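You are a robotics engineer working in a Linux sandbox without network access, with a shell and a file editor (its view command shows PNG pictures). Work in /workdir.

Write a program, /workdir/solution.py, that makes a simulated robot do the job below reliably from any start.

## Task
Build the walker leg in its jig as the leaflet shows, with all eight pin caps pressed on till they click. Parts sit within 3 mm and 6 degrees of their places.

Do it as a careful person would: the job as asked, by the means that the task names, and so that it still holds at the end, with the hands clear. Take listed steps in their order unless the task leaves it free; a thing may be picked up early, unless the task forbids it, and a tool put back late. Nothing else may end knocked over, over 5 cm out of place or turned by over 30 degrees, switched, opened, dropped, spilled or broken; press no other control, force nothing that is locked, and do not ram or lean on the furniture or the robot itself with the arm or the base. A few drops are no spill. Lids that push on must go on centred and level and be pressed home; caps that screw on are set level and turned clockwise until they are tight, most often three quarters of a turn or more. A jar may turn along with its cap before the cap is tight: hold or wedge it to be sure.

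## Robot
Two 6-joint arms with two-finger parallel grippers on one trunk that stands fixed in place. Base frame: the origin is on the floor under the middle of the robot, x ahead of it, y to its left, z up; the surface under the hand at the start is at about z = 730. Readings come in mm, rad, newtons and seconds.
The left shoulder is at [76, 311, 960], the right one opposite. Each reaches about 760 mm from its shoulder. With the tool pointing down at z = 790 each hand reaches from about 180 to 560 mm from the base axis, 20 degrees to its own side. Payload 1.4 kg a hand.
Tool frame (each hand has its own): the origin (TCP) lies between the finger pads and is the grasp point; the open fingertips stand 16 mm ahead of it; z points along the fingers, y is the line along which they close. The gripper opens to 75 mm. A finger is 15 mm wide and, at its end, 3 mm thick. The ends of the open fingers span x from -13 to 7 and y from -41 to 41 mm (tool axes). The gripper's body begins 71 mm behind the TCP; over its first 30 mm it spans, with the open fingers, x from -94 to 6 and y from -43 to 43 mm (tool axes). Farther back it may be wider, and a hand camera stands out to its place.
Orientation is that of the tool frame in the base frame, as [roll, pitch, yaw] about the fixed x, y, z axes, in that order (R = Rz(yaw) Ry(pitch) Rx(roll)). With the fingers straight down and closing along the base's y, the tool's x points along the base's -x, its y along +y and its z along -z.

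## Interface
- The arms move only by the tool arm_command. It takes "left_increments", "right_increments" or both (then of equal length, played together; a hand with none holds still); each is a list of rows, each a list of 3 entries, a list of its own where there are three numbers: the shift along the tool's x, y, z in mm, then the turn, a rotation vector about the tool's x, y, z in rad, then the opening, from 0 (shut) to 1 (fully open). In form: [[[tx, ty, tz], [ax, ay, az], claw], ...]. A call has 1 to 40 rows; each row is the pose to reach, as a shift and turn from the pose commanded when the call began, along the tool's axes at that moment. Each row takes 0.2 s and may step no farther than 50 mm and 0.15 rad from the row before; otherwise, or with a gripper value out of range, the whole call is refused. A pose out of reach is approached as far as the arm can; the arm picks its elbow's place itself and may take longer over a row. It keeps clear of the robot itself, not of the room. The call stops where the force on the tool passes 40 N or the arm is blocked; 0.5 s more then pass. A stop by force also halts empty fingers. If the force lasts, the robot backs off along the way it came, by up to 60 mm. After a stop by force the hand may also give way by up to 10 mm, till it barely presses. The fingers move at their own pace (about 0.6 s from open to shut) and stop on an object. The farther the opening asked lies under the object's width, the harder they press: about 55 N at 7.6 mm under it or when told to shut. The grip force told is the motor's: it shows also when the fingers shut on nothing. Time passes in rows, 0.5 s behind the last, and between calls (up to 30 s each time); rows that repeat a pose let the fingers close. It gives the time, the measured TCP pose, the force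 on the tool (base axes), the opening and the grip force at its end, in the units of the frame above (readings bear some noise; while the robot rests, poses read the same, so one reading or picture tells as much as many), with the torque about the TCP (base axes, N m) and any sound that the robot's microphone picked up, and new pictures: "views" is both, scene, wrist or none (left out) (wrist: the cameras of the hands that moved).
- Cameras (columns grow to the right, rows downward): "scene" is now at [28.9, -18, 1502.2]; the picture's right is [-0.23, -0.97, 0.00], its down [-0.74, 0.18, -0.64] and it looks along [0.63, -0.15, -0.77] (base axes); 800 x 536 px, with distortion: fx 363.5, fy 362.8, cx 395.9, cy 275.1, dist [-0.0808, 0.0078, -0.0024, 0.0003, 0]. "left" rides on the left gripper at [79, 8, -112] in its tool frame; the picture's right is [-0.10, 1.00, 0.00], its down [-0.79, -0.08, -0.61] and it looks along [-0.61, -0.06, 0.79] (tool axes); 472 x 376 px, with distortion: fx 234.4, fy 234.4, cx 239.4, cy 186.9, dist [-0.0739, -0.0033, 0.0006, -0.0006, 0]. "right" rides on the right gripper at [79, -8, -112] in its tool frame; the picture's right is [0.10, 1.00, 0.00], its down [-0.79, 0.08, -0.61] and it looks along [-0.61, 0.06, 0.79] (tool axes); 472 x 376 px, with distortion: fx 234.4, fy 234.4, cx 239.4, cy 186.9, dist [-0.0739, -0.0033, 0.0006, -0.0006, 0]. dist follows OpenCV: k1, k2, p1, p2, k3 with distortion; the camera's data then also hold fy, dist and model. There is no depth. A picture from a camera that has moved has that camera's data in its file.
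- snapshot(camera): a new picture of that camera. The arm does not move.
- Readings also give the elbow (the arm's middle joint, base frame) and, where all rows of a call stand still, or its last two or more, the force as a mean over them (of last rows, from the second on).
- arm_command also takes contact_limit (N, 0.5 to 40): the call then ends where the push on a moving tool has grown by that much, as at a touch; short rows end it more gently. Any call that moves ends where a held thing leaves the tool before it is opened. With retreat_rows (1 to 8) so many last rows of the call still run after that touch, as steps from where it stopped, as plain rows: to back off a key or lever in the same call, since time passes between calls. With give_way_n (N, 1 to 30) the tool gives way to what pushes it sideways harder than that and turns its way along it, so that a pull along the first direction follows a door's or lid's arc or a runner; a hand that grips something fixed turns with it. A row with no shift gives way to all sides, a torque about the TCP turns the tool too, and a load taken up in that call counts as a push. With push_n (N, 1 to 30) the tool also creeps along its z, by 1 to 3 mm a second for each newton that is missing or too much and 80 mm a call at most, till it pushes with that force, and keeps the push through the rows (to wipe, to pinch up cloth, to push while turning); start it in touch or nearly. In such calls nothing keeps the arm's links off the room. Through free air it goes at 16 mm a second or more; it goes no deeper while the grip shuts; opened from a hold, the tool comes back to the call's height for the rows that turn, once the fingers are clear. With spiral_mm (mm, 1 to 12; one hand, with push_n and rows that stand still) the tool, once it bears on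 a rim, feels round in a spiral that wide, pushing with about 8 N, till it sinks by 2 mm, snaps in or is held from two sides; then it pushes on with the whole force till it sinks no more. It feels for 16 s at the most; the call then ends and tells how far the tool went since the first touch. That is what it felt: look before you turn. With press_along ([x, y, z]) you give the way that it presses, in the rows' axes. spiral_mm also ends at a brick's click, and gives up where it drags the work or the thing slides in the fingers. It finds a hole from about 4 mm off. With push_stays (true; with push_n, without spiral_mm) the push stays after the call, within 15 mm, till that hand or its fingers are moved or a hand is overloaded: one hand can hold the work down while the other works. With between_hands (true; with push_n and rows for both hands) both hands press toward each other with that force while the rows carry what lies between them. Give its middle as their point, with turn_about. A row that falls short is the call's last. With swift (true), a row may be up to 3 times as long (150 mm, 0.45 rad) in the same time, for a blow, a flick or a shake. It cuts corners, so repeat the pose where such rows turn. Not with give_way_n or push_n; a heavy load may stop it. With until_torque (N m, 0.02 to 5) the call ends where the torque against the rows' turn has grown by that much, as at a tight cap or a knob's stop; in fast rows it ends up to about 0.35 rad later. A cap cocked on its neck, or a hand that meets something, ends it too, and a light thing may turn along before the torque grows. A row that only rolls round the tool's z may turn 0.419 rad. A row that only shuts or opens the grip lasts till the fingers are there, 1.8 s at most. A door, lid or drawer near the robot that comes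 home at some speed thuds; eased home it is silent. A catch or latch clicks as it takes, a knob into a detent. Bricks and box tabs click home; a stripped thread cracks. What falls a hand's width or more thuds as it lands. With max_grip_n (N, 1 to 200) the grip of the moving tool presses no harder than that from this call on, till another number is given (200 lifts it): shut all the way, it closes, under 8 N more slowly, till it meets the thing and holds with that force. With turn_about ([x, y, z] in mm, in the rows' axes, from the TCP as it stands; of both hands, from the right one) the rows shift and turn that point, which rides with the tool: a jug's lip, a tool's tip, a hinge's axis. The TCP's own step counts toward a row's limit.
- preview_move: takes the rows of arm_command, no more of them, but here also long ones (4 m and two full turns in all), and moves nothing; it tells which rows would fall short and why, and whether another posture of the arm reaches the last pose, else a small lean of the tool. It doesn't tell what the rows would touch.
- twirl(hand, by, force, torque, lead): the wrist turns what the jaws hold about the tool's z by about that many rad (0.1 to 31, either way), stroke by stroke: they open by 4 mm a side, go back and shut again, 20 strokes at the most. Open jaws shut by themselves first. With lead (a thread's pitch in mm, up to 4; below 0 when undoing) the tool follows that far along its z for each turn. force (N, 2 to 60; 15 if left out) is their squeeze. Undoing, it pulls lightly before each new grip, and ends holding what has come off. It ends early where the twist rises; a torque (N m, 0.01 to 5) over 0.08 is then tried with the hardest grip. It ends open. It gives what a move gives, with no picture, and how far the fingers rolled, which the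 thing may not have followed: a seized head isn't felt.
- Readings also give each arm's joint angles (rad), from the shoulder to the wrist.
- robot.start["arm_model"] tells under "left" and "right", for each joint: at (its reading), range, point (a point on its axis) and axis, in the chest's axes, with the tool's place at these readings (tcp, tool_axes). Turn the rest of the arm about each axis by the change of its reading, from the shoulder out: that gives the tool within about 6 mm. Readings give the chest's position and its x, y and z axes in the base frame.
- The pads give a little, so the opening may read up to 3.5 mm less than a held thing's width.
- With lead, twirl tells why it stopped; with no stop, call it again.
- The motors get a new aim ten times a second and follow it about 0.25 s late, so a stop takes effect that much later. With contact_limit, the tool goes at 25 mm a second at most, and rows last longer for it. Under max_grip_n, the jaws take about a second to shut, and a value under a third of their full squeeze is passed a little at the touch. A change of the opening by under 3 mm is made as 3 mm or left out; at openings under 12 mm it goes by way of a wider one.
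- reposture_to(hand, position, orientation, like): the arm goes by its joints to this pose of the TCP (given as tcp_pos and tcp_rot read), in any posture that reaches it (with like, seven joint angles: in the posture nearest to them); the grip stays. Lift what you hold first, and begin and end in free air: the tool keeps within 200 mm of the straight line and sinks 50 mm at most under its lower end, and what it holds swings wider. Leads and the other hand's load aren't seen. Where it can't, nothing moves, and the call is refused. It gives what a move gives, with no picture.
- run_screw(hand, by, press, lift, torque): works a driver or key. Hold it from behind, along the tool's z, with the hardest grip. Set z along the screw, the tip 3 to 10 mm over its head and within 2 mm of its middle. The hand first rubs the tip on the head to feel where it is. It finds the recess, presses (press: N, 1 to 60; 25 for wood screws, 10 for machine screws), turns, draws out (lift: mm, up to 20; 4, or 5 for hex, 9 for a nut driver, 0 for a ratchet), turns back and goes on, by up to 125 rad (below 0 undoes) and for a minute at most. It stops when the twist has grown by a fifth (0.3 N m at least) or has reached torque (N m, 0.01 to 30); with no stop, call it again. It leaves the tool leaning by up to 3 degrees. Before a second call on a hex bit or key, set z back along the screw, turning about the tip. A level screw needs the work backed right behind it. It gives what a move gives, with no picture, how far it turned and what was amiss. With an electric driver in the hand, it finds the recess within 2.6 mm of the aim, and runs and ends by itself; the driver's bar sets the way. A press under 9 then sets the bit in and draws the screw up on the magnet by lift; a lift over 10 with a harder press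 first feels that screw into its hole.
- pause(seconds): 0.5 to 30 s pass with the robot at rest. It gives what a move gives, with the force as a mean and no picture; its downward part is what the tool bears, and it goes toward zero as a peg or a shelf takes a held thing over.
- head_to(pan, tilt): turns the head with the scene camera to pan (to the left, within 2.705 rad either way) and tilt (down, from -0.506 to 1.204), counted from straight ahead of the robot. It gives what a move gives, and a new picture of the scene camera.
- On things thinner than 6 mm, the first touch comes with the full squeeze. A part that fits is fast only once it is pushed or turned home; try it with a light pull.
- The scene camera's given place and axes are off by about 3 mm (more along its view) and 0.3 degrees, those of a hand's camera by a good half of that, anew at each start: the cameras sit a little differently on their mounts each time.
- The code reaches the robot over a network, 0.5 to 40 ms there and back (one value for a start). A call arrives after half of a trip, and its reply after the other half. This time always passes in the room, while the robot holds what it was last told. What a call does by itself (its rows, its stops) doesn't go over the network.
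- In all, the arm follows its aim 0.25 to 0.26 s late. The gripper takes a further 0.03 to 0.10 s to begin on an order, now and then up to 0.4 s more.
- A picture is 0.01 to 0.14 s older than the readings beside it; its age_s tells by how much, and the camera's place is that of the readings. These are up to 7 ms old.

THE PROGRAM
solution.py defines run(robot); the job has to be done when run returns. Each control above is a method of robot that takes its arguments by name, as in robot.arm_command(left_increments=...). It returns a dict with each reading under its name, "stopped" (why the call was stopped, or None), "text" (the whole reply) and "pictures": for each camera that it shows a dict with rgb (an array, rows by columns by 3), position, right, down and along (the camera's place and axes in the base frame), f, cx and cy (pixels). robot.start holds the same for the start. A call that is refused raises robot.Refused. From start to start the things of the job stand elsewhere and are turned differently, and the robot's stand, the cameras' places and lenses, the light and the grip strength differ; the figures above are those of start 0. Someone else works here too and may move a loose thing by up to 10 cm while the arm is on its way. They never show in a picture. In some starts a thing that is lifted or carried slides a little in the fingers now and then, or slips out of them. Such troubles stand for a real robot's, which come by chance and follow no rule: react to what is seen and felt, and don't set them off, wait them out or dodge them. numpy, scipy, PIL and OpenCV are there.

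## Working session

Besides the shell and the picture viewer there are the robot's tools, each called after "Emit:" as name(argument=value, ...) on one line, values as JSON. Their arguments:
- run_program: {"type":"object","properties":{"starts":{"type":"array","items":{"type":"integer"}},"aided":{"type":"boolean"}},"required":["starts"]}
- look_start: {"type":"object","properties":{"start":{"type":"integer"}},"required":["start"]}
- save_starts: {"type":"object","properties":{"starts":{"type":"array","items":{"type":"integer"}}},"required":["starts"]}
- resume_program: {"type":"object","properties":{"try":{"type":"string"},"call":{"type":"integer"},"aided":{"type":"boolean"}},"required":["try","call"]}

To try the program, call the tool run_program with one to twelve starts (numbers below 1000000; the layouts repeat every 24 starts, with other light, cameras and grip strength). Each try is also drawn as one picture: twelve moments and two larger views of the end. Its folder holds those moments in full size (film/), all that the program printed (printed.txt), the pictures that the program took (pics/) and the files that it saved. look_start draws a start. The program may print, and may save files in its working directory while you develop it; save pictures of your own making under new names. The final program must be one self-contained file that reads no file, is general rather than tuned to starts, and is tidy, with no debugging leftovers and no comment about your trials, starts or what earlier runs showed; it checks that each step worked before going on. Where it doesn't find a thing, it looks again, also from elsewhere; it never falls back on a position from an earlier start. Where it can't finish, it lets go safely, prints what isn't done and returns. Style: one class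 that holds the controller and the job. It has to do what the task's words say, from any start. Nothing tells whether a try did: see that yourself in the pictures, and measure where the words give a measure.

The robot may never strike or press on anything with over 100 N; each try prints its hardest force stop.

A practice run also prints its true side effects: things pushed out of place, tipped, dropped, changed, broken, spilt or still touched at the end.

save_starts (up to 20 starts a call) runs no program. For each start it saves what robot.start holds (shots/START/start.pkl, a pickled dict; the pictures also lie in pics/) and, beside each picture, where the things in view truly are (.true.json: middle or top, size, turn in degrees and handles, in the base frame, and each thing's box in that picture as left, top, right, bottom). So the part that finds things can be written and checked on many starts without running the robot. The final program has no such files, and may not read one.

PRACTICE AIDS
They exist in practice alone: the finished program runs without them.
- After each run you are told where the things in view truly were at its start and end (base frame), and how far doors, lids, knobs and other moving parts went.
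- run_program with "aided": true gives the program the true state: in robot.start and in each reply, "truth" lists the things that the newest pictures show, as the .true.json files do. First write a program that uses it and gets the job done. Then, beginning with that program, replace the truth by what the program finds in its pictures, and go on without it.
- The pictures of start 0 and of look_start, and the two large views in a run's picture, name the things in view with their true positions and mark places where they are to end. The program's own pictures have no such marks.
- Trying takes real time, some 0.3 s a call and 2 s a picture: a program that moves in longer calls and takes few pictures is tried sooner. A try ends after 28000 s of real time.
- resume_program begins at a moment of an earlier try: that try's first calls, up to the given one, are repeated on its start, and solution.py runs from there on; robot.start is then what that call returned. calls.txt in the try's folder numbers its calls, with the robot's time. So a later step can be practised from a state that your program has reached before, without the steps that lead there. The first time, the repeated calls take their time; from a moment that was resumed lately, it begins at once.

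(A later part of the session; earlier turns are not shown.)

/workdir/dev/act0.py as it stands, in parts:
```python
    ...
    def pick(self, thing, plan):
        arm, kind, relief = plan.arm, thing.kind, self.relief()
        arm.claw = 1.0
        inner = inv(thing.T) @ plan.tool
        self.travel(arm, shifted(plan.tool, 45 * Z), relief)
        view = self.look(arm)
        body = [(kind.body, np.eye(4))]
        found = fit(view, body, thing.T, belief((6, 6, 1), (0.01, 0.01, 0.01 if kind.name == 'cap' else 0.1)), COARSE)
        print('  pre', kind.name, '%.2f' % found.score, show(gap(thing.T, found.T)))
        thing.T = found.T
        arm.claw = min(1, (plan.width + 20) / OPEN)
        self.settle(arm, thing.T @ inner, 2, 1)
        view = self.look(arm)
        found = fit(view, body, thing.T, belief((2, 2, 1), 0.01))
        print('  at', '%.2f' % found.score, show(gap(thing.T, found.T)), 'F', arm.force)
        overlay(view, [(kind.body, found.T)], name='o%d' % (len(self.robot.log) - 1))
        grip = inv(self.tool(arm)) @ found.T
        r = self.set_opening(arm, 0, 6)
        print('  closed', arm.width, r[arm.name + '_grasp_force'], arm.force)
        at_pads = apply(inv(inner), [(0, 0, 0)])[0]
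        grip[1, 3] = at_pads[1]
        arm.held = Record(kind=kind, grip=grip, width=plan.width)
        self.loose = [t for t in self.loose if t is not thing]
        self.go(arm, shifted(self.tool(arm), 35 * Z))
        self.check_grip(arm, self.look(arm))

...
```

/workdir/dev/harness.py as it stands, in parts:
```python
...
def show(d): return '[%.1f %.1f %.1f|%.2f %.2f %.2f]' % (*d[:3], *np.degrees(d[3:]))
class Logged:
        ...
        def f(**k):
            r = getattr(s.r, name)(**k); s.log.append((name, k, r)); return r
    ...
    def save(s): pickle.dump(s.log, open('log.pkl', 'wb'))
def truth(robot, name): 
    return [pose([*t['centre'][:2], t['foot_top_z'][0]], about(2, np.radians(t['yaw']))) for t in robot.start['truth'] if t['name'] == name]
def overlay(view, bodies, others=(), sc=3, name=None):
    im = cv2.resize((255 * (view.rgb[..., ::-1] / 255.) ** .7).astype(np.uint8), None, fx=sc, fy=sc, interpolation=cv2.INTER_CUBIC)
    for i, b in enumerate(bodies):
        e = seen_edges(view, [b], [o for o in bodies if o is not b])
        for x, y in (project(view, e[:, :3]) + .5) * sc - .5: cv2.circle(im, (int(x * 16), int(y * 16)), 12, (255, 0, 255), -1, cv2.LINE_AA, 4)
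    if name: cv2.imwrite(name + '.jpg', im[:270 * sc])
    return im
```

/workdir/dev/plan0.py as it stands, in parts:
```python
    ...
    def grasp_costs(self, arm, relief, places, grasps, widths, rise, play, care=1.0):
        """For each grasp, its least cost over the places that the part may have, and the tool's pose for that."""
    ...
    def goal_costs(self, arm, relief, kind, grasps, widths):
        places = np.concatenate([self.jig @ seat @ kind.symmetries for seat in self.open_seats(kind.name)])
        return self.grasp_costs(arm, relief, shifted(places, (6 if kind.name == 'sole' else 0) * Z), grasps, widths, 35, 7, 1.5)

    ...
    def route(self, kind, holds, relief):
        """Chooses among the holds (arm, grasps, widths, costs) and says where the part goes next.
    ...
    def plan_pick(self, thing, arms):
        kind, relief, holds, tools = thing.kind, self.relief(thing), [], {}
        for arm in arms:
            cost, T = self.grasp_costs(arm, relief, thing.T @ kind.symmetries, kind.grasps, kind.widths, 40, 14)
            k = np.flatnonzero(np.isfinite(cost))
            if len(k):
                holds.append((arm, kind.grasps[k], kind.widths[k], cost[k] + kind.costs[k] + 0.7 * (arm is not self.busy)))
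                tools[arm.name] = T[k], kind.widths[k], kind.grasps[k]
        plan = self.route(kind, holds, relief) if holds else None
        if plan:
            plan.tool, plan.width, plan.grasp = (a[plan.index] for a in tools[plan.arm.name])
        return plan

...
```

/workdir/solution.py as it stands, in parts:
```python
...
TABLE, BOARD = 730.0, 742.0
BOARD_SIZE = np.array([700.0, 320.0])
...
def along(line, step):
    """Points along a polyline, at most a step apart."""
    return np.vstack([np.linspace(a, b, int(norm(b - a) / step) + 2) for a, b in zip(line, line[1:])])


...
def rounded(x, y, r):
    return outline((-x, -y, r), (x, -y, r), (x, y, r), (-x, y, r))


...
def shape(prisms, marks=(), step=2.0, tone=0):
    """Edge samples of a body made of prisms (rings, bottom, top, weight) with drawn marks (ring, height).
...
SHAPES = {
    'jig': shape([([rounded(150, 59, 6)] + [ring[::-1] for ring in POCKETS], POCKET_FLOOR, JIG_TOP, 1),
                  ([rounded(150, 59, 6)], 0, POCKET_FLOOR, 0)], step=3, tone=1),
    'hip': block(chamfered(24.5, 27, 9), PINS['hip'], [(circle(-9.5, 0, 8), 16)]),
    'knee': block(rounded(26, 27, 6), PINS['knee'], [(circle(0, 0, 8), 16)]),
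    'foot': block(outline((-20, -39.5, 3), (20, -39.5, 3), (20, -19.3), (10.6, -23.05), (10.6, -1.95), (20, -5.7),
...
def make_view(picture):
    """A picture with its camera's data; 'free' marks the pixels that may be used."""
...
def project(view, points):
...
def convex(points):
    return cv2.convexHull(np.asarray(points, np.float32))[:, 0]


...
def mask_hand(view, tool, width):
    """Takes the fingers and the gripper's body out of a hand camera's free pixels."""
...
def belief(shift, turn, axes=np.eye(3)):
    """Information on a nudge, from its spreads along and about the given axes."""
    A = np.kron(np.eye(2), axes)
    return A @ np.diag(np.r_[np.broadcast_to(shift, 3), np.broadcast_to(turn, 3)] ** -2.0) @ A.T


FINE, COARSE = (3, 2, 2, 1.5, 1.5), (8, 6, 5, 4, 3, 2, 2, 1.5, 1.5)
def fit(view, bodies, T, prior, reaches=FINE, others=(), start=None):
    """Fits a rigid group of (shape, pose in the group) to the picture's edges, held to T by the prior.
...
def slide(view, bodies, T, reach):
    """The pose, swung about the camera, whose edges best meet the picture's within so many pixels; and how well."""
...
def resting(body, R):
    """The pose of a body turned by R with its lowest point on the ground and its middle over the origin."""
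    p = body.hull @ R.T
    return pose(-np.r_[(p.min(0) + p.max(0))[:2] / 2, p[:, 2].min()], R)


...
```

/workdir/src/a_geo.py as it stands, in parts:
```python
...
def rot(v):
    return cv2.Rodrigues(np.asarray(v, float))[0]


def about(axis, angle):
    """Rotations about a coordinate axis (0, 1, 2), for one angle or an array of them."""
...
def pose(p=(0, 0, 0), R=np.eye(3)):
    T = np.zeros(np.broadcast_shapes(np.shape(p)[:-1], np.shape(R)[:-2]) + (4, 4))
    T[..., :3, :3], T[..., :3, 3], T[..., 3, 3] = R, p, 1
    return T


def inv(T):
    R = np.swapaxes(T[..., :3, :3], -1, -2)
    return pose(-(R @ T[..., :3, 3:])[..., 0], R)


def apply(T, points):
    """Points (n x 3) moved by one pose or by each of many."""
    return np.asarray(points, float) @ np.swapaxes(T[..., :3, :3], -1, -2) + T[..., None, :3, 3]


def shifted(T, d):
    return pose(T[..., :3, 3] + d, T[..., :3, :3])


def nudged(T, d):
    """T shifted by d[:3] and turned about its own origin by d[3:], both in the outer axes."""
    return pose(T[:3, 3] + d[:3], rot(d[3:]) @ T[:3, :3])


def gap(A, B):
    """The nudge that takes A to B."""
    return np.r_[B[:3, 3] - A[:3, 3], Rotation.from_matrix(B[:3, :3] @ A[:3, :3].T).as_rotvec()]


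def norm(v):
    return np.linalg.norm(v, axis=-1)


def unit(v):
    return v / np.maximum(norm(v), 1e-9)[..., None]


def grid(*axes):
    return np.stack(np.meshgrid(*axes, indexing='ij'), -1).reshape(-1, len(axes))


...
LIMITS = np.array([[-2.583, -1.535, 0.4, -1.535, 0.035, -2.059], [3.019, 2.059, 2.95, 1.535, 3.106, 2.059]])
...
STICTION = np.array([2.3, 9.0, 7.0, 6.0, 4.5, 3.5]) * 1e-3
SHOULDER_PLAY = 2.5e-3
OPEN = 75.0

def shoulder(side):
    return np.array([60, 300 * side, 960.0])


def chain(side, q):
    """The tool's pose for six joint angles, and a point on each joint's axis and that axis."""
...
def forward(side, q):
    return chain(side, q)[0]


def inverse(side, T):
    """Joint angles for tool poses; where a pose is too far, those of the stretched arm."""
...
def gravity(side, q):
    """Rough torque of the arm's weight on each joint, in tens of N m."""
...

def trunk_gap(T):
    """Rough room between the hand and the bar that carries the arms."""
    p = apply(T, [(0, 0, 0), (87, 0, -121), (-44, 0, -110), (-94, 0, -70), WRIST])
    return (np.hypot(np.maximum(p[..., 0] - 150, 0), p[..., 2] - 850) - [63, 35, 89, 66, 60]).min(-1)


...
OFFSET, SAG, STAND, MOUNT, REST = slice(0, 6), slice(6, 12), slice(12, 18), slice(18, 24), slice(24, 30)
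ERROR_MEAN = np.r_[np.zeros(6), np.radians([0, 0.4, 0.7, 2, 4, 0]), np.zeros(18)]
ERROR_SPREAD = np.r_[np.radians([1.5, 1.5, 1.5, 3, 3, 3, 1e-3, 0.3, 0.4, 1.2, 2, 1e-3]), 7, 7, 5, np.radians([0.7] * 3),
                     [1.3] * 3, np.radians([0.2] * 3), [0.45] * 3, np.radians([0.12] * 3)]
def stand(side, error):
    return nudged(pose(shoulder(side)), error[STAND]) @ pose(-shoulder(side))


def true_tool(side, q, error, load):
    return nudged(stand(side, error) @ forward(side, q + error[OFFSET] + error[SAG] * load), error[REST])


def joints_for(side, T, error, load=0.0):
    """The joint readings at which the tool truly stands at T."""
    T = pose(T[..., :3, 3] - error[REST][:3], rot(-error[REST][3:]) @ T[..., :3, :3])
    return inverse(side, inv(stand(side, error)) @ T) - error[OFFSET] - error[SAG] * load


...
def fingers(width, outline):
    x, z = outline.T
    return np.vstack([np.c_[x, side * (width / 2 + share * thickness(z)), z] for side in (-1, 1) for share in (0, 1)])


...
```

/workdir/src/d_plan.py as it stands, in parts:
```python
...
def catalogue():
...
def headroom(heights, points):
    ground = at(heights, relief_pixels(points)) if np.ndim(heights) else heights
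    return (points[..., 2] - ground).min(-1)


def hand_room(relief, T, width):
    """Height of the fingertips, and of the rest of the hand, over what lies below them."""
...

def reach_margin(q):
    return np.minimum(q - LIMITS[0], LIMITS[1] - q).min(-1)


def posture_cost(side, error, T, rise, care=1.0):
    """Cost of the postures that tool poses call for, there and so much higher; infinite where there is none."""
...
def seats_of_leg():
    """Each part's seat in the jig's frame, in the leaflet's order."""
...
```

```bash
cd /workdir
python3 - <<'EOF'
import re
s=open('/workdir/src/a_geo.py').read()
s=s.replace('''SHOULDER_PLAY = 2.5e-3
''','''STIFFNESS = np.array([80, 80, 80, 11, 12, 12.0])
SHOULDER_PLAY = 2.5e-3
''')
s=s.replace('''def trunk_gap(T):''','''def leverage(side, q, point):
    """The joints' torques, in N m, for each newton that the tool exerts at a point."""
    _, points, axes = chain(side, q)
    return np.cross(axes, point - np.array(points)) / 1000


def reach_margin(q):
    return np.minimum(q - LIMITS[0], LIMITS[1] - q).min(-1)


def slant(side, T):
    """A nudge for each mm of height over T that keeps all joints turning one way, so that their friction stays the same."""
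    ways = np.c_[np.tile(Z, (27, 1)), 1.2e-3 * grid(*[(-1, 0, 1)] * 3)]
    rates = inverse(side, np.array([nudged(T, 10 * way) for way in ways])) - inverse(side, T)
    return ways[(np.abs(rates) / STICTION).min(1).argmax()]


def tool_turn(heading, pitch=0.0, roll=0.0):
    """Fingers down, the camera on the side opposite the heading; pitch leans the fingers toward the heading."""
    return about(2, heading) @ about(1, -np.asarray(pitch)) @ about(0, roll) @ np.diag([-1.0, 1.0, -1.0])


def trunk_gap(T):''')
open('/workdir/src/a_geo.py','w').write(s)
s=open('/workdir/src/d_plan.py').read()
s=s.replace('''def reach_margin(q):
    return np.minimum(q - LIMITS[0], LIMITS[1] - q).min(-1)


''','')
open('/workdir/src/d_plan.py','w').write(s)
EOF
cat > src/f_arms.py <<'EOF'


class Setback(Exception):
    """A step did not work out; the part has to be looked for again."""


class LegBuilder:
    """Controls both arms and does the job."""

    def __init__(self, robot):
        self.robot = robot
        self.arms = [Record(name=name, side=side, error=ERROR_MEAN.copy(), doubt=np.diag(ERROR_SPREAD ** 2), q=None,
                            lag=0.0, trail=np.zeros(6), claw=1.0, held=None, calibrated=False)
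                     for name, side in (('left', 1), ('right', -1))]
        self.note(robot.start)
        for arm in self.arms:
            arm.aim = arm.q
            arm.mount = inv(forward(arm.side, arm.q)) @ make_view(robot.start['pictures'][arm.name]).T
        self.kinds, self.seats = catalogue(), seats_of_leg()
        self.built = [(SHAPES['jig'], np.eye(4))]
        self.jig, self.jig_doubt, self.board = None, np.zeros(3), None
        self.loose, self.busy = [], None

    # ------------------------------------------------------------ readings

    def note(self, reply):
        """Takes in the readings of a reply."""
        for arm in self.arms:
            read = pose(reply[arm.name + '_tcp_pos'], Rotation.from_euler('xyz', reply[arm.name + '_tcp_rot']).as_matrix())
            q = inverse(arm.side, read)
            moved = np.zeros(6) if arm.q is None else q - arm.q
            arm.lag = np.clip(arm.lag - moved[0], -SHOULDER_PLAY, SHOULDER_PLAY)
            keep = np.ones(30)
            keep[REST] = np.exp(-norm(moved) / 0.5)
            arm.error *= keep
            arm.doubt = arm.doubt * np.outer(keep, keep) + np.diag((1 - keep ** 2) * ERROR_SPREAD ** 2)
            arm.q, arm.load, arm.width = q, gravity(arm.side, q), reply[arm.name + '_gripper_width']
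        return reply

    def tool(self, arm, error=None):
        """Where the tool truly is."""
        return true_tool(arm.side, arm.q + np.r_[arm.lag, np.zeros(5)], arm.error if error is None else error, arm.load)

    def camera(self, arm, error=None):
        error = arm.error if error is None else error
        return self.tool(arm, error) @ nudged(arm.mount, error[MOUNT])

    def carried(self, arm):
        return self.tool(arm) @ arm.held.grip

    # ------------------------------------------------------------ moving

    def joints(self, arm, T):
        load = gravity(arm.side, joints_for(arm.side, T, arm.error))
        return joints_for(arm.side, T, arm.error, load) - np.r_[arm.lag, np.zeros(5)]

    def steer(self, arm, T, force=np.zeros(3), point=None):
        """The joint aim that holds the tool at T while it exerts a force at a point."""
        q = self.joints(arm, T)
        aim = inverse(arm.side, nudged(forward(arm.side, q), arm.trail))
        return aim if point is None else aim + leverage(arm.side, q, point) @ force / STIFFNESS

    def play(self, arm, steps):
        """Moves through the steps, each a joint aim and the least number of rows to get there. Gives the replies' text."""
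        aims, text = [arm.aim], ''
        for goal, rows in steps:
            goal = np.clip(goal, LIMITS[0] + 0.004, LIMITS[1] - 0.004)
            d = gap(forward(arm.side, aims[-1]), forward(arm.side, goal))
            need = max(norm(d[:3]) / 38, norm(d[3:]) / 0.12, np.abs(goal - aims[-1]).max() / 0.13)
            aims += list(np.linspace(aims[-1], goal, max(rows, int(need) + 1) + 1)[1:])
        aims = np.array(aims[1:])
        while len(aims):
            rows = inv(forward(arm.side, arm.aim)) @ forward(arm.side, aims[:40])
            turns = Rotation.from_matrix(rows[:, :3, :3]).as_rotvec()
            count = np.argmax(np.r_[norm(turns), 4] > 2.8)
            increments = [[T[:3, 3].tolist(), turn.tolist(), arm.claw] for T, turn in zip(rows[:count], turns)]
            reply = self.note(self.robot.arm_command(**{arm.name + '_increments': increments}, views='none'))
            arm.aim, aims, text = aims[count - 1], aims[count:], text + reply['text']
            if reply['stopped']:
                arm.aim = arm.q
                raise Setback(reply['stopped'])
            if 'out of reach' in reply['text']:
                arm.aim = arm.q
                return text
        return text

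    def move(self, arm, T, rows=1):
        arm.trail = np.zeros(6)
        self.play(arm, [(self.joints(arm, T), rows)])

    def lower(self, arm, T, height):
        """Comes down slowly to a height over T, and learns by how much the tool trails its aim."""
        goal = self.steer(arm, nudged(T, height * slant(arm.side, self.as_read(arm, T))))
        far = norm(gap(forward(arm.side, arm.aim), forward(arm.side, goal))[:3])
        self.play(arm, [(goal + (arm.aim - goal) * 9 / far, int(far / 14))] * (far > 14) + [(goal, 3)])
        arm.trail = gap(forward(arm.side, arm.q), forward(arm.side, arm.aim))

    def as_read(self, arm, T):
        return forward(arm.side, self.joints(arm, T))

    def set_opening(self, arm, width, rows=3):
        arm.claw = float(np.clip(width / OPEN, 0, 1))
        self.play(arm, [(arm.aim, rows)])

    def travel(self, arm, T):
        """Goes up as far as need be, across and down to T."""
        def truly(q):
            return stand(arm.side, arm.error) @ forward(arm.side, q + arm.error[OFFSET] + arm.error[SAG] * arm.load)

        end, relief = self.joints(arm, T), self.relief()
        q = np.linspace(arm.q, end, int(np.abs(end - arm.q).max() / 0.1) + 2)
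        line, lift = truly(q), np.zeros((len(q), 3))
        load = apply(arm.held.grip, arm.held.kind.body.hull) if arm.held else np.zeros((1, 3))
        least = min(20, *trunk_gap(line[[0, -1]]))
        for _ in range(4):
            poses = truly(q)
            room = np.minimum(np.min(hand_room(relief, poses, arm.width), 0), headroom(relief.blunt, apply(poses, load)))
            want = np.c_[np.maximum(least - trunk_gap(poses), 0), np.zeros(len(q)), np.clip(24 - room, 0, 120)]
            if want.max() < 3:
                break
            lift += cv2.dilate(want, np.ones((5, 1), np.uint8))
            q = np.clip(joints_for(arm.side, shifted(line, lift), arm.error, arm.load), LIMITS[0] + 0.03, LIMITS[1] - 0.03)
        arm.trail = np.zeros(6)
        self.play(arm, [(aim, 1) for aim in (*q[int(lift[0, 2] == 0):], end)])
        if norm(gap(forward(arm.side, arm.q), forward(arm.side, arm.aim))[:3]) > 25:
            arm.aim = arm.q
            raise Setback('the arm did not get there')

    def park(self, arm):
        self.travel(arm, pose([250, 480 * arm.side, 980], tool_turn(0)))
EOF
cat > src/g_seeing.py <<'EOF'

    # ------------------------------------------------------------ seeing

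    def look(self, arm):
        view = make_view(self.robot.snapshot(camera=arm.name)['pictures'][arm.name])
        view.T = self.camera(arm)
        mask_hand(view, self.tool(arm), arm.width)
        return view

    def standing(self):
        return [(body, self.jig @ T) for body, T in self.built]

    def sight_jig(self, arm, view, search=False):
        """Finds the jig in a hand camera's picture; learns the arm's errors from it, and how the jig has shifted."""
        others = [(arm.held.kind.body, self.carried(arm))] if arm.held else []
        if search:
            starts = [slide(view, self.built, self.jig @ pose(R=about(2, a)), 40)[0] for a in np.radians([-6, -3, 0, 3, 6])]
            found = max((fit(view, self.built, T, belief(15, 0.1), (9, 9) + COARSE, others) for T in starts + [self.jig]), key=lambda f: f.score)
        else:
            found = fit(view, self.built, self.jig, belief(3, 0.015), (5, 4) + FINE, others)
        view.found = found
        if found.score < 0.3 or found.count < 40:
            return False
        seen = inv(view.T) @ found.T

        def jig(state):
            return nudged(self.jig, np.r_[state[30:32], 0, 0, 0, state[32]])

        def miss(state):
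            return gap(jig(state), self.camera(arm, state[:30]) @ seen)

        state = before = np.r_[arm.error, 0, 0, 0]
        doubt = np.diag(np.r_[np.zeros(30), self.jig_doubt])
        doubt[:30, :30] = arm.doubt
        for _ in range(3):
            r = miss(state)
            J = np.array([(miss(state + d) - r) / 1e-5 for d in 1e-5 * np.eye(33)]).T
            S = J @ doubt @ J.T + np.linalg.inv(found.info) * 1.5
            gain = doubt @ J.T @ np.linalg.inv(S)
            r = r + J @ (before - state)
            state = before - gain @ r
        view.chi = r @ np.linalg.solve(S, r)
        if view.chi > 40:
            return False
        doubt -= gain @ S @ gain.T
        arm.error, arm.doubt, self.jig, self.jig_doubt = state[:30], doubt[:30, :30], jig(state), np.diag(doubt)[30:]
        view.T = self.camera(arm)
        return True

    def calibrate(self, arm):
        """Looks at the jig from many sides."""
        centre = apply(self.jig, [(0, 0, 15)])[0]
        d = centre - shoulder(arm.side)
        heading = np.arctan2(d[1], d[0])
        sight = unit(np.array([-0.36, 0, 0.93]))
        for turn, pitch, roll, far in ((0, .1, 0, 300), (-.9, .2, 0, 240), (-1.6, 0, .4, 220), (-.7, .6, -.2, 220), (0, -.2, 0, 220), (.7, .6, .2, 220), (1.6, 0, -.4, 220), (.9, .1, 0, 220)):
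            R = tool_turn(heading + turn, pitch, roll)
            T = pose(centre - R @ (arm.mount[:3, 3] + far * sight), R)
            if reach_margin(self.joints(arm, T)) < .03 or trunk_gap(T) < 20:
                continue
            self.move(arm, T)
            self.sight_jig(arm, self.look(arm), True)

    def check_grip(self, arm, view):
        """Finds how the part sits in the fingers."""
        tool, held = self.tool(arm), arm.held
        found = fit(view, [(held.kind.body, np.eye(4))], tool @ held.grip, belief((1, 2, 1), (0.01, 0.02, 0.02), tool[:3, :3]), (5, 4) + FINE, self.standing())
        held.grip = inv(tool) @ found.T
        return found
EOF
sed -n '/# ---.* planning/,$p' dev/plan0.py > /dev/null
cp dev/plan0.py src/h_planning.py
python3 - <<'EOF'
s=open('/workdir/src/h_planning.py').read()
s=s.replace("(6 if kind.name == 'sole' else 0) * Z), grasps, widths, 35, 7, 1.5)","(SOLE_PROUD if kind.name == 'sole' else 0) * Z), grasps, widths, 45, 10, 1.5)")
s=s.replace("""            cost, T = self.grasp_costs(arm, relief, thing.T @ kind.symmetries,""","""            cost, T = self.grasp_costs(arm, relief, thing.T @ kind.symmetries,""")
open('/workdir/src/h_planning.py','w').write(s)
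EOF
cat > src/e_entry.py <<'EOF'


# ---------------------------------------------------------------- how each part goes into its seat

SOLE_PROUD = 10.0

# depth: how far the part sinks from the first touch. A part without a lead-in comes tilted by lean about the corner
# low, off toward the middle of its pocket, and is then slid into the pocket's corner and set level.
ENTRIES = {
    'hip': Record(depth=5, low=(-20, -22.5, 0), lean=(0.06, -0.06, 0), toward=(-1, -1, 0), push=7),
    'knee': Record(depth=5, low=(-24, -25, 0), lean=(0.06, -0.06, 0), toward=(-1, -1, 0), push=7),
    'foot': Record(depth=5, low=(-19, -38.5, 0), lean=(0.06, -0.06, 0), toward=(-1, -1, 0), push=7),
    'sole': Record(depth=16, low=(-9, -3, 0), lean=(-0.1, 0, 0), toward=(-0.8, 1, 0), push=5),
    'thigh': Record(depth=15, low=None, push=5),
    'shin': Record(depth=15, low=None, push=5),
    'cap': Record(depth=7, low=None, push=24),
}
EOF
cat > src/i_steps.py <<'EOF'

    # ------------------------------------------------------------ handling

    def bear(self, arm, steps, point=(0, 0, 0)):
        """Takes the held part through steps of (its pose, the force that it exerts at a point of it, rows)."""
        back = inv(arm.held.grip)
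        return self.play(arm, [(self.steer(arm, T @ back, np.array(force, float), apply(T, [point])[0]), rows) for T, force, rows in steps])

    def pick(self, thing, plan):
        arm, kind = plan.arm, thing.kind
        body, inner = [(kind.body, np.eye(4))], inv(thing.T) @ plan.tool
        arm.claw = 1.0
        self.travel(arm, nudged(plan.tool, 45 * slant(arm.side, self.as_read(arm, plan.tool))))
        thing.T = fit(self.look(arm), body, thing.T, belief((6, 6, 1), (0.01, 0.01, 0.01 if kind.name == 'cap' else 0.1)), COARSE).T
        arm.claw = min(1.0, (plan.width + 18) / OPEN)
        self.lower(arm, thing.T @ inner, 14)
        thing.T = fit(self.look(arm), body, thing.T, belief((2, 2, 1), 0.01)).T
        self.lower(arm, thing.T @ inner, 0)
        self.log('pick', gap(thing.T @ inner, self.tool(arm)))
        grip = inv(self.tool(arm)) @ thing.T
        self.set_opening(arm, 0, 5)
        grip[1, 3] = inv(inner)[1, 3]
        arm.held = Record(kind=kind, grip=grip, width=plan.width)
        self.loose = [t for t in self.loose if t is not thing]
        self.move(arm, shifted(self.tool(arm), 40 * Z))
        self.check_grip(arm, self.look(arm))

    def release(self, arm):
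        """Takes the load off the part, opens the fingers and lifts them clear."""
        self.play(arm, [(arm.q, 2)])
        self.set_opening(arm, arm.held.width + 14)
        arm.held = None
        self.move(arm, shifted(self.tool(arm), 50 * Z), 4)

    def insert(self, arm, seat):
        """Seat: the held part's pose in the jig's frame once it is in."""
        entry, held = ENTRIES[arm.held.kind.name], arm.held
        first = shifted(seat, entry.depth * Z)
        if entry.low:
            corner, toward = apply(first, [entry.low])[0], unit(seat[:3, :3] @ entry.toward)
            first = pose(corner - 3.2 * toward, rot(seat[:3, :3] @ entry.lean)) @ pose(-corner) @ first
        tool = self.jig @ first @ inv(held.grip)
        self.travel(arm, nudged(tool, 38 * slant(arm.side, self.as_read(arm, tool))))
        for height in (13, 5):
            self.lower(arm, self.jig @ first @ inv(held.grip), height)
            self.log('hover %d' % height, gap(self.jig @ first, self.carried(arm)))
            view = self.look(arm)
            ok = self.sight_jig(arm, view)
            found = self.check_grip(arm, view)
            self.log('  seen %s %.2f %.2f' % (ok, view.found.score, found.score), gap(self.jig @ first, self.carried(arm)))
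        first, home = self.jig @ first, self.jig @ seat
        if entry.low:
            side = self.jig[:3, :3] @ toward
            inside = shifted(first, 3.5 * side - 3.5 * Z)
            level = shifted(home, max(entry.depth - 9, 0) * Z)
            steps = [(shifted(first, -3 * Z), 0 * Z, 3), (shifted(first, -3 * Z), -1.5 * Z, 2), (inside, 2.5 * side - 1.5 * Z, 5), (inside, 2.5 * side - 1.5 * Z, 1),
                     (level, 1.5 * side - 3 * Z, 5), (level, -entry.push * Z, 4), (level, -entry.push * Z, 1), (level, -1.5 * Z, 3)]
            text = self.bear(arm, steps, entry.low)
        else:
            touch = shifted(first, -2 * Z)
            steps = [(touch, 0 * Z, 3), (touch, -1.5 * Z, 2)] + [(shifted(first, -4 * Z), 1.0 * d - 2 * Z, 2) for d in (X, Y, -X, -Y)]
            steps += [(home, -3 * Z, 3), (home, -3 * Z, 1)]
            text = self.bear(arm, steps)
            self.log('light', gap(home, self.carried(arm)))
            text = self.bear(arm, [(home, -entry.push * Z, 6), (home, -entry.push * Z, 2), (home, -1.5 * Z, 4)])
        self.jig_doubt = self.jig_doubt + [0.5, 0.5, 1e-5]
        self.log('pressed %s' % [l for l in text.split('\n') if 'sound' in l or 'click' in l], gap(home, self.carried(arm)))
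        view = self.look(arm)
        ok = self.sight_jig(arm, view)
        found = self.check_grip(arm, view)
        self.log('  seen %s %.2f %.2f' % (ok, view.found.score, found.score), gap(home, self.carried(arm)), view, arm)
EOF
cat > dev/x2.py <<'EOF'
NAME={'hip block':'hip','knee block':'knee','foot block':'foot','foot sole':'sole','thigh link':'thigh','shin link':'shin','pin cap':'cap'}
def _log(self, tag, d=None, view=None, arm=None):
    print(' ', len(self.robot.log) - 1, tag, '' if d is None else show(d))
    if view is not None: overlay(view, self.standing() + ([(arm.held.kind.body, self.carried(arm))] if arm and arm.held else []), name='o%d' % (len(self.robot.log) - 1))
LegBuilder.log = _log
def run(robot):
    robot = Logged(robot); b = LegBuilder(robot); K = b.kinds
    try:
        b.jig = truth(robot, 'leg jig')[0]; b.board = b.jig @ pose([-2, 38, 0]); jig0 = b.jig
        for n, k in NAME.items():
            for T in truth(robot, n):
                p = apply(T, K[k].body.hull); b.loose.append(Record(kind=K[k], T=T, ring=convex(p[:, :2]), top=p[:, 2].max()))
        for a in b.arms: b.park(a)
        for a in b.arms[::-1]: b.calibrate(a); b.park(a)
        for seat in b.seats[:13]:
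            plans = [(b.plan_pick(t, b.arms), t) for t in b.loose if t.kind.name == seat.name]
            plan, thing = min([p for p in plans if p[0]], key=lambda p: p[0].cost + 20 * (not p[0].seat))
            print(len(robot.log), seat.name, plan.arm.name, plan.seat, '%.1f' % plan.cost, 'lean %.0f' % np.degrees(np.arccos(-plan.tool[2, 2])))
            arm = plan.arm
            if b.busy and b.busy is not arm: b.park(b.busy)
            b.busy = arm
            try:
                b.pick(thing, plan)
                if not plan.seat:
                    T = plan.place @ inv(arm.held.grip); b.travel(arm, shifted(T, 35 * Z)); b.lower(arm, T, 10); b.lower(arm, T, -2); P = b.carried(arm); b.release(arm)
                    P = fit(b.look(arm), [(thing.kind.body, np.eye(4))], P, belief(3, .05), COARSE).T; p = apply(P, thing.kind.body.hull)
                    thing = Record(kind=thing.kind, T=P, ring=convex(p[:, :2]), top=p[:, 2].max()); b.loose.append(thing)
                    plan = b.plan_pick(thing, b.arms); print('  again', plan.arm.name, plan.seat, '%.1f' % plan.cost)
                    if plan.arm is not arm: b.park(arm)
                    arm = b.busy = plan.arm; b.pick(thing, plan)
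                kind = thing.kind; held = arm.held
                plan = b.route(kind, [(arm, inv(held.grip)[None], np.array([held.width]), np.array([-50.]))], b.relief())
                seat = min([s for s in b.seats if s.name == seat.name and not s.filled], key=lambda s: norm((b.jig @ s.T)[:2, 3] - plan.place[:2, 3]))
                place = shifted(inv(b.jig) @ plan.place, -SOLE_PROUD * Z * (seat.name == 'sole'))
                print('  lean at seat %.0f' % np.degrees(np.arccos(-(plan.place @ inv(held.grip))[2, 2])), plan.seat, '%.1f' % (plan.cost + 50))
                b.insert(arm, place); P = b.carried(arm); b.release(arm)
                view = b.look(arm); b.sight_jig(arm, view)
                found = fit(view, [(kind.body, np.eye(4))], b.jig @ place, belief(3, 0.03), (5, 4) + FINE, b.standing())
                seat.filled = True; b.built.append((kind.body, place))
                b.log('RESULT %.2f jig %s' % (found.score, show(gap(jig0, b.jig))), gap(b.jig @ place, found.T), view)
            except Setback as e:
                print('SETBACK', e); break
    except Exception: traceback.print_exc()
    robot.save(); print('.\n' * 1)
EOF
cat > build.sh <<'EOF'
#!/bin/bash
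cd /workdir; cat src/[a-z]_*.py "$@" > solution.py; python3 -c "import ast;ast.parse(open('solution.py').read())"
EOF
chmod +x build.sh; ./build.sh dev/harness.py dev/x2.py
```

```text
(no output)
```

Emit:
run_program(starts=[1,5], aided=true)

```text
start 1: the program ran to its end; ended at 9 s after 3 calls; force stops 0; side effects: none; picture: runs/015_start1/film.png
truly, at the start (base frame, mm): leg jig middle [442.0, 8.0, 751.0], turned -90.0 degrees; hip block middle [541.0, 208.0, 758.0], turned -106.0 degrees; knee block middle [621.0, 272.0, 758.0], turned -177.0 degrees; foot block middle [550.0, 351.0, 758.0], turned 76.0 degrees; foot sole middle [612.0, -8.0, 750.0], turned -63.0 degrees; thigh link middle [344.0, 110.0, 746.0], turned -71.0 degrees; thigh link middle [449.0, 351.0, 746.0], turned 38.0 degrees; shin link middle [433.0, 253.0, 746.0], turned -85.0 degrees; shin link middle [485.0, -337.0, 746.0], turned 13.0 degrees; pin cap middle [576.0, 48.0, 748.0], turned -121.0 degrees; pin cap middle [311.0, -230.0, 736.0], turned -179.0 degrees; pin cap middle [547.0, -68.0, 748.0], turned -34.0 degrees; pin cap middle [376.0, -300.0, 748.0], turned -139.0 degrees; pin cap middle [356.0, -339.0, 748.0], turned -46.0 degrees; pin cap middle [590.0, -162.0, 748.0], turned -115.0 degrees; green project board middle [480.0, 10.0, 736.0], turned -90.0 degrees
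truly, at the end (base frame, mm): leg jig middle [442.0, 8.0, 751.0], turned -90.0 degrees; hip block middle [541.0, 208.0, 758.0], turned -106.0 degrees; knee block middle [621.0, 272.0, 758.0], turned -177.0 degrees; foot block middle [550.0, 351.0, 758.0], turned 76.0 degrees; foot sole middle [612.0, -8.0, 750.0], turned -63.0 degrees; thigh link middle [344.0, 110.0, 746.0], turned -71.0 degrees; thigh link middle [449.0, 351.0, 746.0], turned 38.0 degrees; shin link middle [433.0, 253.0, 746.0], turned -85.0 degrees; shin link middle [485.0, -337.0, 746.0], turned 13.0 degrees; pin cap middle [576.0, 48.0, 748.0], turned -121.0 degrees; pin cap middle [311.0, -230.0, 736.0], turned -179.0 degrees; pin cap middle [547.0, -68.0, 748.0], turned -34.0 degrees; pin cap middle [376.0, -300.0, 748.0], turned -139.0 degrees; pin cap middle [636.0, -196.0, 748.0], turned -136.0 degrees; pin cap middle [356.0, -339.0, 748.0], turned -46.0 degrees; pin cap middle [590.0, -162.0, 748.0], turned -115.0 degrees
truly, parts that move: brown mailer right front ear turns from 90 (shut) to 0 (open) degrees: -0 at the start, -0 to -0 on the way, -0 at the end
Traceback (most recent call last):
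  File "solution.py", line 1054, in run
    for a in b.arms[::-1]: b.calibrate(a); b.park(a)
                           ~~~~~~~~~~~^^^
  File "solution.py", line 848, in calibrate
    self.move(arm, T)
    ~~~~~~~~~^^^^^^^^
  File "solution.py", line 746, in move
    self.play(arm, [(self.joints(arm, T), rows)])
    ~~~~~~~~~^^^^^^^^^^^^^^^^^^^^^^^^^^^^^^^^^^^^
  File "solution.py", line 734, in play
    reply = self.note(self.robot.arm_command(**{arm.name + '_increments': increments}, views='none'))
                      ~~~~~~~~~~~~~~~~~~~~~~^^^^^^^^^^^^^^^^^^^^^^^^^^^^^^^^^^^^^^^^^^^^^^^^^^^^^^^^
  File "solution.py", line 1029, in f
    r = getattr(s.r, name)(**k); s.log.append((name, k, r)); return r
Refused: row 13 steps farther than a row can; nothing moved
.

start 5: the program ran to its end; ended at 32 s after 18 calls; force stops 0; side effects: none; picture: runs/015_start5/film.png
truly, at the start (base frame, mm): leg jig middle [392.0, -92.0, 751.0], turned -90.0 degrees; hip block middle [440.0, 119.0, 758.0], turned -95.0 degrees; knee block middle [553.0, 128.0, 758.0], turned 30.0 degrees; foot block middle [554.0, 10.0, 758.0], turned -122.0 degrees; foot sole middle [430.0, -372.0, 750.0], turned -149.0 degrees; thigh link middle [334.0, 241.0, 746.0], turned 174.0 degrees; thigh link middle [426.0, 277.0, 743.0], turned -72.0 degrees; shin link middle [272.0, 141.0, 746.0], turned -75.0 degrees; shin link middle [554.0, -339.0, 746.0], turned -70.0 degrees; pin cap middle [307.0, -230.0, 748.0], turned 67.0 degrees; pin cap middle [501.0, -148.0, 748.0], turned -22.0 degrees; pin cap middle [345.0, -399.0, 748.0], turned 25.0 degrees; pin cap middle [270.0, -386.0, 748.0], turned -164.0 degrees; pin cap middle [301.0, -201.0, 748.0], turned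 -7.0 degrees; pin cap middle [529.0, -415.0, 748.0], turned -111.0 degrees; pin cap middle [319.0, -338.0, 748.0], turned 178.0 degrees
truly, at the end (base frame, mm): leg jig middle [392.0, -92.0, 751.0], turned -90.0 degrees; hip block middle [440.0, 119.0, 758.0], turned -95.0 degrees; knee block middle [553.0, 128.0, 758.0], turned 30.0 degrees; foot block middle [554.0, 10.0, 758.0], turned -122.0 degrees; foot sole middle [430.0, -372.0, 750.0], turned -149.0 degrees; thigh link middle [334.0, 241.0, 746.0], turned 174.0 degrees; thigh link middle [426.0, 277.0, 743.0], turned -72.0 degrees; shin link middle [272.0, 141.0, 746.0], turned -75.0 degrees; shin link middle [554.0, -339.0, 746.0], turned -70.0 degrees; pin cap middle [307.0, -230.0, 748.0], turned 67.0 degrees; pin cap middle [501.0, -148.0, 748.0], turned -22.0 degrees; pin cap middle [345.0, -399.0, 748.0], turned 25.0 degrees; pin cap middle [270.0, -386.0, 748.0], turned -164.0 degrees; pin cap middle [301.0, -201.0, 748.0], turned -7.0 degrees; pin cap middle [529.0, -415.0, 748.0], turned -111.0 degrees; pin cap middle [319.0, -338.0, 748.0], turned 178.0 degrees
Traceback (most recent call last):
  File "solution.py", line 1054, in run
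    for a in b.arms[::-1]: b.calibrate(a); b.park(a)
                           ~~~~~~~~~~~^^^
  File "solution.py", line 848, in calibrate
    self.move(arm, T)
    ~~~~~~~~~^^^^^^^^
  File "solution.py", line 746, in move
    self.play(arm, [(self.joints(arm, T), rows)])
    ~~~~~~~~~^^^^^^^^^^^^^^^^^^^^^^^^^^^^^^^^^^^^
  File "solution.py", line 734, in play
    reply = self.note(self.robot.arm_command(**{arm.name + '_increments': increments}, views='none'))
                      ~~~~~~~~~~~~~~~~~~~~~~^^^^^^^^^^^^^^^^^^^^^^^^^^^^^^^^^^^^^^^^^^^^^^^^^^^^^^^^
  File "solution.py", line 1029, in f
    r = getattr(s.r, name)(**k); s.log.append((name, k, r)); return r
Refused: row 14 steps farther than a row can; nothing moved
.
```

```bash
cd /workdir && python3 - <<'EOF'
s=open('src/f_arms.py').read()
old=s[s.index("            d = gap(forward(arm.side, aims[-1])"):s.index("        aims = np.array(aims[1:])")]
new='''            path = forward(arm.side, np.linspace(aims[-1], goal, 9))
            strides = np.array([gap(A, B) for A, B in zip(path, path[1:])]) * 8
            need = max(norm(strides[:, :3]).max() / 42, norm(strides[:, 3:]).max() / 0.13, np.abs(goal - aims[-1]).max() / 0.14)
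            aims += list(np.linspace(aims[-1], goal, max(rows, int(need) + 1) + 1)[1:])
'''
s=s.replace(old,new)
open('src/f_arms.py','w').write(s)
EOF
./build.sh dev/harness.py dev/x2.py
```

```text
(no output)
```

Emit:
run_program(starts=[5], aided=true)

```text
start 5: the program ran to its end; ended at 58 s after 30 calls; force stops 0; side effects: none; picture: runs/016_start5/film.png
truly, at the start (base frame, mm): leg jig middle [392.0, -92.0, 751.0], turned -90.0 degrees; hip block middle [440.0, 119.0, 758.0], turned -95.0 degrees; knee block middle [553.0, 128.0, 758.0], turned 30.0 degrees; foot block middle [554.0, 10.0, 758.0], turned -122.0 degrees; foot sole middle [430.0, -372.0, 750.0], turned -149.0 degrees; thigh link middle [334.0, 241.0, 746.0], turned 174.0 degrees; thigh link middle [426.0, 277.0, 743.0], turned -72.0 degrees; shin link middle [272.0, 141.0, 746.0], turned -75.0 degrees; shin link middle [554.0, -339.0, 746.0], turned -70.0 degrees; pin cap middle [307.0, -230.0, 748.0], turned 67.0 degrees; pin cap middle [501.0, -148.0, 748.0], turned -22.0 degrees; pin cap middle [345.0, -399.0, 748.0], turned 25.0 degrees; pin cap middle [270.0, -386.0, 748.0], turned -164.0 degrees; pin cap middle [301.0, -201.0, 748.0], turned -7.0 degrees; pin cap middle [529.0, -415.0, 748.0], turned -111.0 degrees; pin cap middle [319.0, -338.0, 748.0], turned 178.0 degrees
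truly, at the end (base frame, mm): leg jig middle [392.0, -92.0, 751.0], turned -90.0 degrees; hip block middle [440.0, 119.0, 758.0], turned -95.0 degrees; knee block middle [553.0, 128.0, 758.0], turned 30.0 degrees; foot block middle [554.0, 10.0, 758.0], turned -122.0 degrees; foot sole middle [430.0, -372.0, 750.0], turned -149.0 degrees; thigh link middle [334.0, 241.0, 746.0], turned 174.0 degrees; thigh link middle [426.0, 277.0, 743.0], turned -72.0 degrees; shin link middle [272.0, 141.0, 746.0], turned -75.0 degrees; shin link middle [554.0, -339.0, 746.0], turned -70.0 degrees; pin cap middle [307.0, -230.0, 748.0], turned 67.0 degrees; pin cap middle [501.0, -148.0, 748.0], turned -22.0 degrees; pin cap middle [345.0, -399.0, 748.0], turned 25.0 degrees; pin cap middle [270.0, -386.0, 748.0], turned -164.0 degrees; pin cap middle [301.0, -201.0, 748.0], turned -7.0 degrees; pin cap middle [529.0, -415.0, 748.0], turned -111.0 degrees; pin cap middle [319.0, -338.0, 748.0], turned 178.0 degrees
29 hip left True 0.9 lean 0
Traceback (most recent call last):
  File "solution.py", line 1064, in run
    b.pick(thing, plan)
    ~~~~~~^^^^^^^^^^^^^
  File "solution.py", line 965, in pick
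    self.lower(arm, thing.T @ inner, 14)
    ~~~~~~~~~~^^^^^^^^^^^^^^^^^^^^^^^^^^
  File "solution.py", line 753, in lower
    self.play(arm, [(goal + (arm.aim - goal) * 9 / far, int(far / 14))] * (far > 14) + [(goal, 3)])
                   ~~~~~~~~~~~~~~~~~~~~~~~~~~~~~~~~~~~~~~~~~~~~~~~~~~~~~^~~~~~~~~~~~
TypeError: can't multiply sequence by non-int of type 'numpy.bool'
.
```

```bash
cd /workdir && python3 - <<'EOF'
s=open('src/f_arms.py').read()
s=s.replace("""        self.play(arm, [(goal + (arm.aim - goal) * 9 / far, int(far / 14))] * (far > 14) + [(goal, 3)])
""","""        brisk = [(goal + (arm.aim - goal) * 9 / far, int(far / 14))] if far > 14 else []
        self.play(arm, brisk + [(goal, 3)])
""")
open('src/f_arms.py','w').write(s)
EOF
cat > dev/mock.py <<'EOF'
"""Offline stand-in for the robot: ideal kinematics, flat-shaded pictures, snap physics.  usage: exec after solution.py"""
import json, pickle
COL={'jig':(70,72,76),'hip':(225,225,220),'knee':(220,190,40),'foot':(225,110,35),'sole':(62,64,68),'thigh':(190,35,30),'shin':(35,90,200),'cap':(22,22,24)}
TN={'hip block':'hip','knee block':'knee','foot block':'foot','foot sole':'sole','thigh link':'thigh','shin link':'shin','pin cap':'cap'}
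def render(view, things, board):
    S=2; H,W=view.rgb.shape[:2]; im=np.full((H*S,W*S,3),(150,152,160),np.uint8); eye=view.T[:3,3]; L=unit(np.array([.4,.3,1.]))
    def poly(rings,col):
        P=[along(np.vstack([r,r[:1]]),25) for r in rings]
        if min(((p-eye)@view.T[:3,2]).min() for p in P)<5:
            P=[p[(p-eye)@view.T[:3,2]>5] for p in P]
            if min(map(len,P))<3: return
        cv2.fillPoly(im,[np.round(np.clip((project(view,p)+.5)*S-.5,-8000,8000)*16).astype(np.int32) for p in P],tuple(map(float,col)),shift=4)
    def body(walls,T,col,floor=None):
        e=apply(inv(T),[eye])[0]
        for A,B,lo,hi in sorted(walls,key=lambda w:w[3]*np.sign(e[2])):
            n=np.cross(np.c_[unit(B-A),np.zeros(len(A))],Z)
            for i in np.argsort(-norm((A+B)/2-e[:2])):
                if n[i,:2]@(e[:2]-A[i])>0: poly([apply(T,[(*A[i],lo),(*B[i],lo),(*B[i],hi),(*A[i],hi)])],np.array(col)*(.55+.3*(T[:3,:3]@n[i])@L))
            rings=np.split(A,np.flatnonzero(norm(B[:-1]-A[1:])>1e-9)+1); z=hi if e[2]>hi else lo if e[2]<lo else None
            if z is not None: poly([apply(T,np.c_[r,np.full(len(r),z)]) for r in rings],np.array(floor if floor and lo==0 else col)*(.7+.3*abs(T[:3,2]@L)))
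    r=rounded(*BOARD_SIZE/2,1); body([(r,np.roll(r,-1,0),-12,0)],board,(60,100,75))
    for t in sorted(things,key=lambda t:(t.name!='jig',round((t.T[2,3])/4),-norm(t.T[:3,3]-eye))): body(SHAPES[t.name].walls,t.T,COL[t.name],(130,130,135) if t.name=='jig' else None)
    im=cv2.GaussianBlur(cv2.resize(im,(W,H),interpolation=cv2.INTER_AREA),(0,0),.6)
    return np.clip(im+np.random.normal(0,1.5,im.shape),0,255).astype(np.uint8)
class Mock:
    class Refused(Exception): pass
    def __init__(s,n,things=None,board=None):
        s.start=st=pickle.load(open(f'/workdir/shots/{n}/start.pkl','rb')); s.t=0; s.calls=0; s.pics=0
        tr=json.load(open(f'/workdir/shots/{n}/pics/000_scene.true.json'))['things']; st['truth']=tr
        P=lambda t: pose([*t['centre'][:2],t['foot_top_z'][0]],about(2,np.radians(t['yaw'])))
        s.jig=[P(t) for t in tr if t['name']=='leg jig'][0]
        s.board=board if board is not None else pose(s.jig[:3,3]+[38,2,0],about(2,-np.pi/2))
        s.things=[Record(name='jig',T=s.jig)]+(things or [Record(name=TN[t['name']],T=P(t)) for t in tr if t['name'] in TN])
        s.h={}
        for h,side in(('left',1),('right',-1)):
            T=pose(st[h+'_tcp_pos'],Rotation.from_euler('xyz',st[h+'_tcp_rot']).as_matrix()); q=inverse(side,T)
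            s.h[h]=Record(side=side,cmd=T,q=q,w=75.,held=None,mount=inv(T)@make_view(st['pictures'][h]).T)
        s.seats=seats_of_leg(); s.head=st['head pan, tilt']; s.scene=dict(st['pictures']['scene'])
    def true(s,a): return true_tool(a.side,a.q,ERROR_MEAN,gravity(a.side,a.q))
    def reply(s,text='',pics={}):
        r={'t':s.t,'stopped':None,'text':text,'pictures':pics,'head pan, tilt':s.head}
        for h,a in s.h.items():
            T=forward(a.side,a.q); r[h+'_tcp_pos']=T[:3,3].tolist(); r[h+'_tcp_rot']=Rotation.from_matrix(T[:3,:3]).as_euler('xyz').tolist(); r[h+'_gripper_width']=a.w; r[h+'_grasp_force']=54.*(a.held is not None)
        return r
    def snapshot(s,camera):
        s.pics+=1; p=dict(s.scene if camera=='scene' else s.start['pictures'][camera]); v=make_view(p)
        if camera!='scene': a=s.h[camera]; v.T=s.true(a)@a.mount
        p['rgb']=render(v,s.things,s.board); return s.reply(pics={camera:p})
    def head_to(s,pan,tilt):
        T=make_view(s.scene).T; R=about(2,pan)@about(1,tilt-s.head[1])@about(2,-s.head[0])@T[:3,:3]; s.head=[pan,tilt]
        s.scene.update(right=R[:,0],down=R[:,1],along=R[:,2]); return s.snapshot('scene')
    def preview_move(s,**k): return s.reply()
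    def arm_command(s,views=None,**k):
        s.calls+=1; text=''
        for h,a in s.h.items():
            rows=k.get(h+'_increments')
            if not rows: continue
            assert len(rows)<=40; last=np.eye(4); s.t+=.2*len(rows)+.5
            for i,(p,v,c) in enumerate(rows):
                T=pose(p,rot(v)); d=gap(last,T); last=T; assert type(c) is float and 0<=c<=1
                if norm(d[:3])>50 or norm(d[3:])>.15: raise s.Refused('row %d'%i)
                q=inverse(a.side,a.cmd@T)
                if reach_margin(q)<0: text+='out of reach'; print('MOCK out of reach',q)
                elif trunk_gap(a.cmd@T)<-8 and c>0: print('MOCK trunk',trunk_gap(a.cmd@T))
            a.cmd=a.cmd@T; a.q=inverse(a.side,a.cmd); tool=s.true(a)
            if a.held is None and c*75<a.w-1:
                for t in s.things[1:]:
                    y=np.linspace(-37,37,149); pts=apply(inv(t.T)@tool,grid([-3,1,5],y,[6,10,14])); hit=inside(SHAPES[t.name],pts,0.0).reshape(3,-1,3).any((0,2))&(abs(y)<a.w/2)
                    if hit.any() and c*75<np.ptp(y[hit]):
                        a.w=np.ptp(y[hit])-.5; t.T=shifted(t.T,-tool[:3,1]*(y[hit].max()+y[hit].min())/2); a.held=t; a.grip=inv(tool)@t.T; break
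            if a.held is not None:
                t=a.held; P=tool@a.grip; Q=None
                for seat in s.seats:
                    for S in (KINDS[t.name].symmetries if seat.name==t.name else ()):
                        d=gap(s.jig@seat.T@S,P)
                        if norm(d[:2])<4 and d[2]<(SOLE_PROUD if t.name=='sole' else 1) and norm(d[3:])<.14 and c==0 and not seat.filled: Q=s.jig@seat.T@S; a.seat=seat
                if Q is not None: text+='sound: a click'*(t.name=='cap'); a.home=Q; P=shifted(Q,7*Z*(t.name=='sole'))
                else:
                    pts=apply(P,SHAPES[t.name].hull); on=(abs(apply(inv(s.board),pts)[:,:2])<BOARD_SIZE/2).all(1); P=shifted(P,max(0,(np.where(on,BOARD,TABLE)-pts[:,2]).max())*Z)
                if c*75>a.w+2:
                    if getattr(a,'home',None) is not None and norm(a.home[:3,3]-P[:3,3])<14: t.T=a.home; a.seat.filled=True
                    else:
                        k_=KINDS[t.name]; R=max([r@S for r in k_.rests[:1]+[l[1] for l in k_.lays] for S in k_.symmetries],key=lambda r:r[2,:3]@P[2,:3])
                        u=np.cross(P[:3,:3]@R[2,:3],Z); Rn=rot(u/max(norm(u),1e-9)*np.arcsin(min(1,norm(u))))@P[:3,:3]; m=apply(P,[k_.centre])[0]
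                        t.T=shifted(resting(SHAPES[t.name],Rn),[m[0],m[1],BOARD])
                    a.held=a.home=None
                else:
                    t.T=P; T=P@inv(a.grip); a.q=joints_for(a.side,T,ERROR_MEAN,gravity(a.side,a.q))
            if a.held is None: a.w=c*75
        return s.reply(text)
EOF
cat > dev/m.py <<'EOF'
import sys,os,time; os.makedirs('/tmp/mock',exist_ok=True); src=open('/workdir/solution.py').read(); os.chdir('/tmp/mock')
exec(compile(src,'/workdir/solution.py','exec')); exec(compile(open('/workdir/dev/mock.py').read(),'/workdir/dev/mock.py','exec')); KINDS=catalogue()
for n in sys.argv[1:]:
    t0=time.time(); m=Mock(int(n)); run(m); print('MOCK',n,'filled',sum(s.filled for s in m.seats),'calls',m.calls,'pics',m.pics,'t %.0f cpu %.0f'%(m.t,time.time()-t0))
EOF
./build.sh dev/harness.py dev/x2.py; timeout 500 python3 dev/m.py 5 2>&1 | tail -32
```

```text
Traceback (most recent call last):
  File "/workdir/solution.py", line 1065, in run
    b.pick(thing, plan)
    ~~~~~~^^^^^^^^^^^^^
  File "/workdir/solution.py", line 966, in pick
    self.lower(arm, thing.T @ inner, 14)
    ~~~~~~~~~~^^^^^^^^^^^^^^^^^^^^^^^^^^
  File "/workdir/solution.py", line 754, in lower
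    self.play(arm, brisk + [(goal, 3)])
    ~~~~~~~~~^^^^^^^^^^^^^^^^^^^^^^^^^^
  File "/workdir/solution.py", line 735, in play
    reply = self.note(self.robot.arm_command(**{arm.name + '_increments': increments}, views='none'))
                      ~~~~~~~~~~~~~~~~~~~~~~^^^^^^^^^^^^^^^^^^^^^^^^^^^^^^^^^^^^^^^^^^^^^^^^^^^^^^^^
  File "/workdir/solution.py", line 1031, in f
    r = getattr(s.r, name)(**k); s.log.append((name, k, r)); return r
  File "/workdir/dev/mock.py", line 60, in arm_command
    T=pose(p,rot(v)); d=gap(last,T); last=T; assert type(c) is float and 0<=c<=1
                                                    ^^^^^^^^^^^^^^^^^^^^^^^^^^^^
AssertionError
31 hip left True 0.9 lean 0
.

MOCK 5 filled 0 calls 19 pics 14 t 54 cpu 7
```

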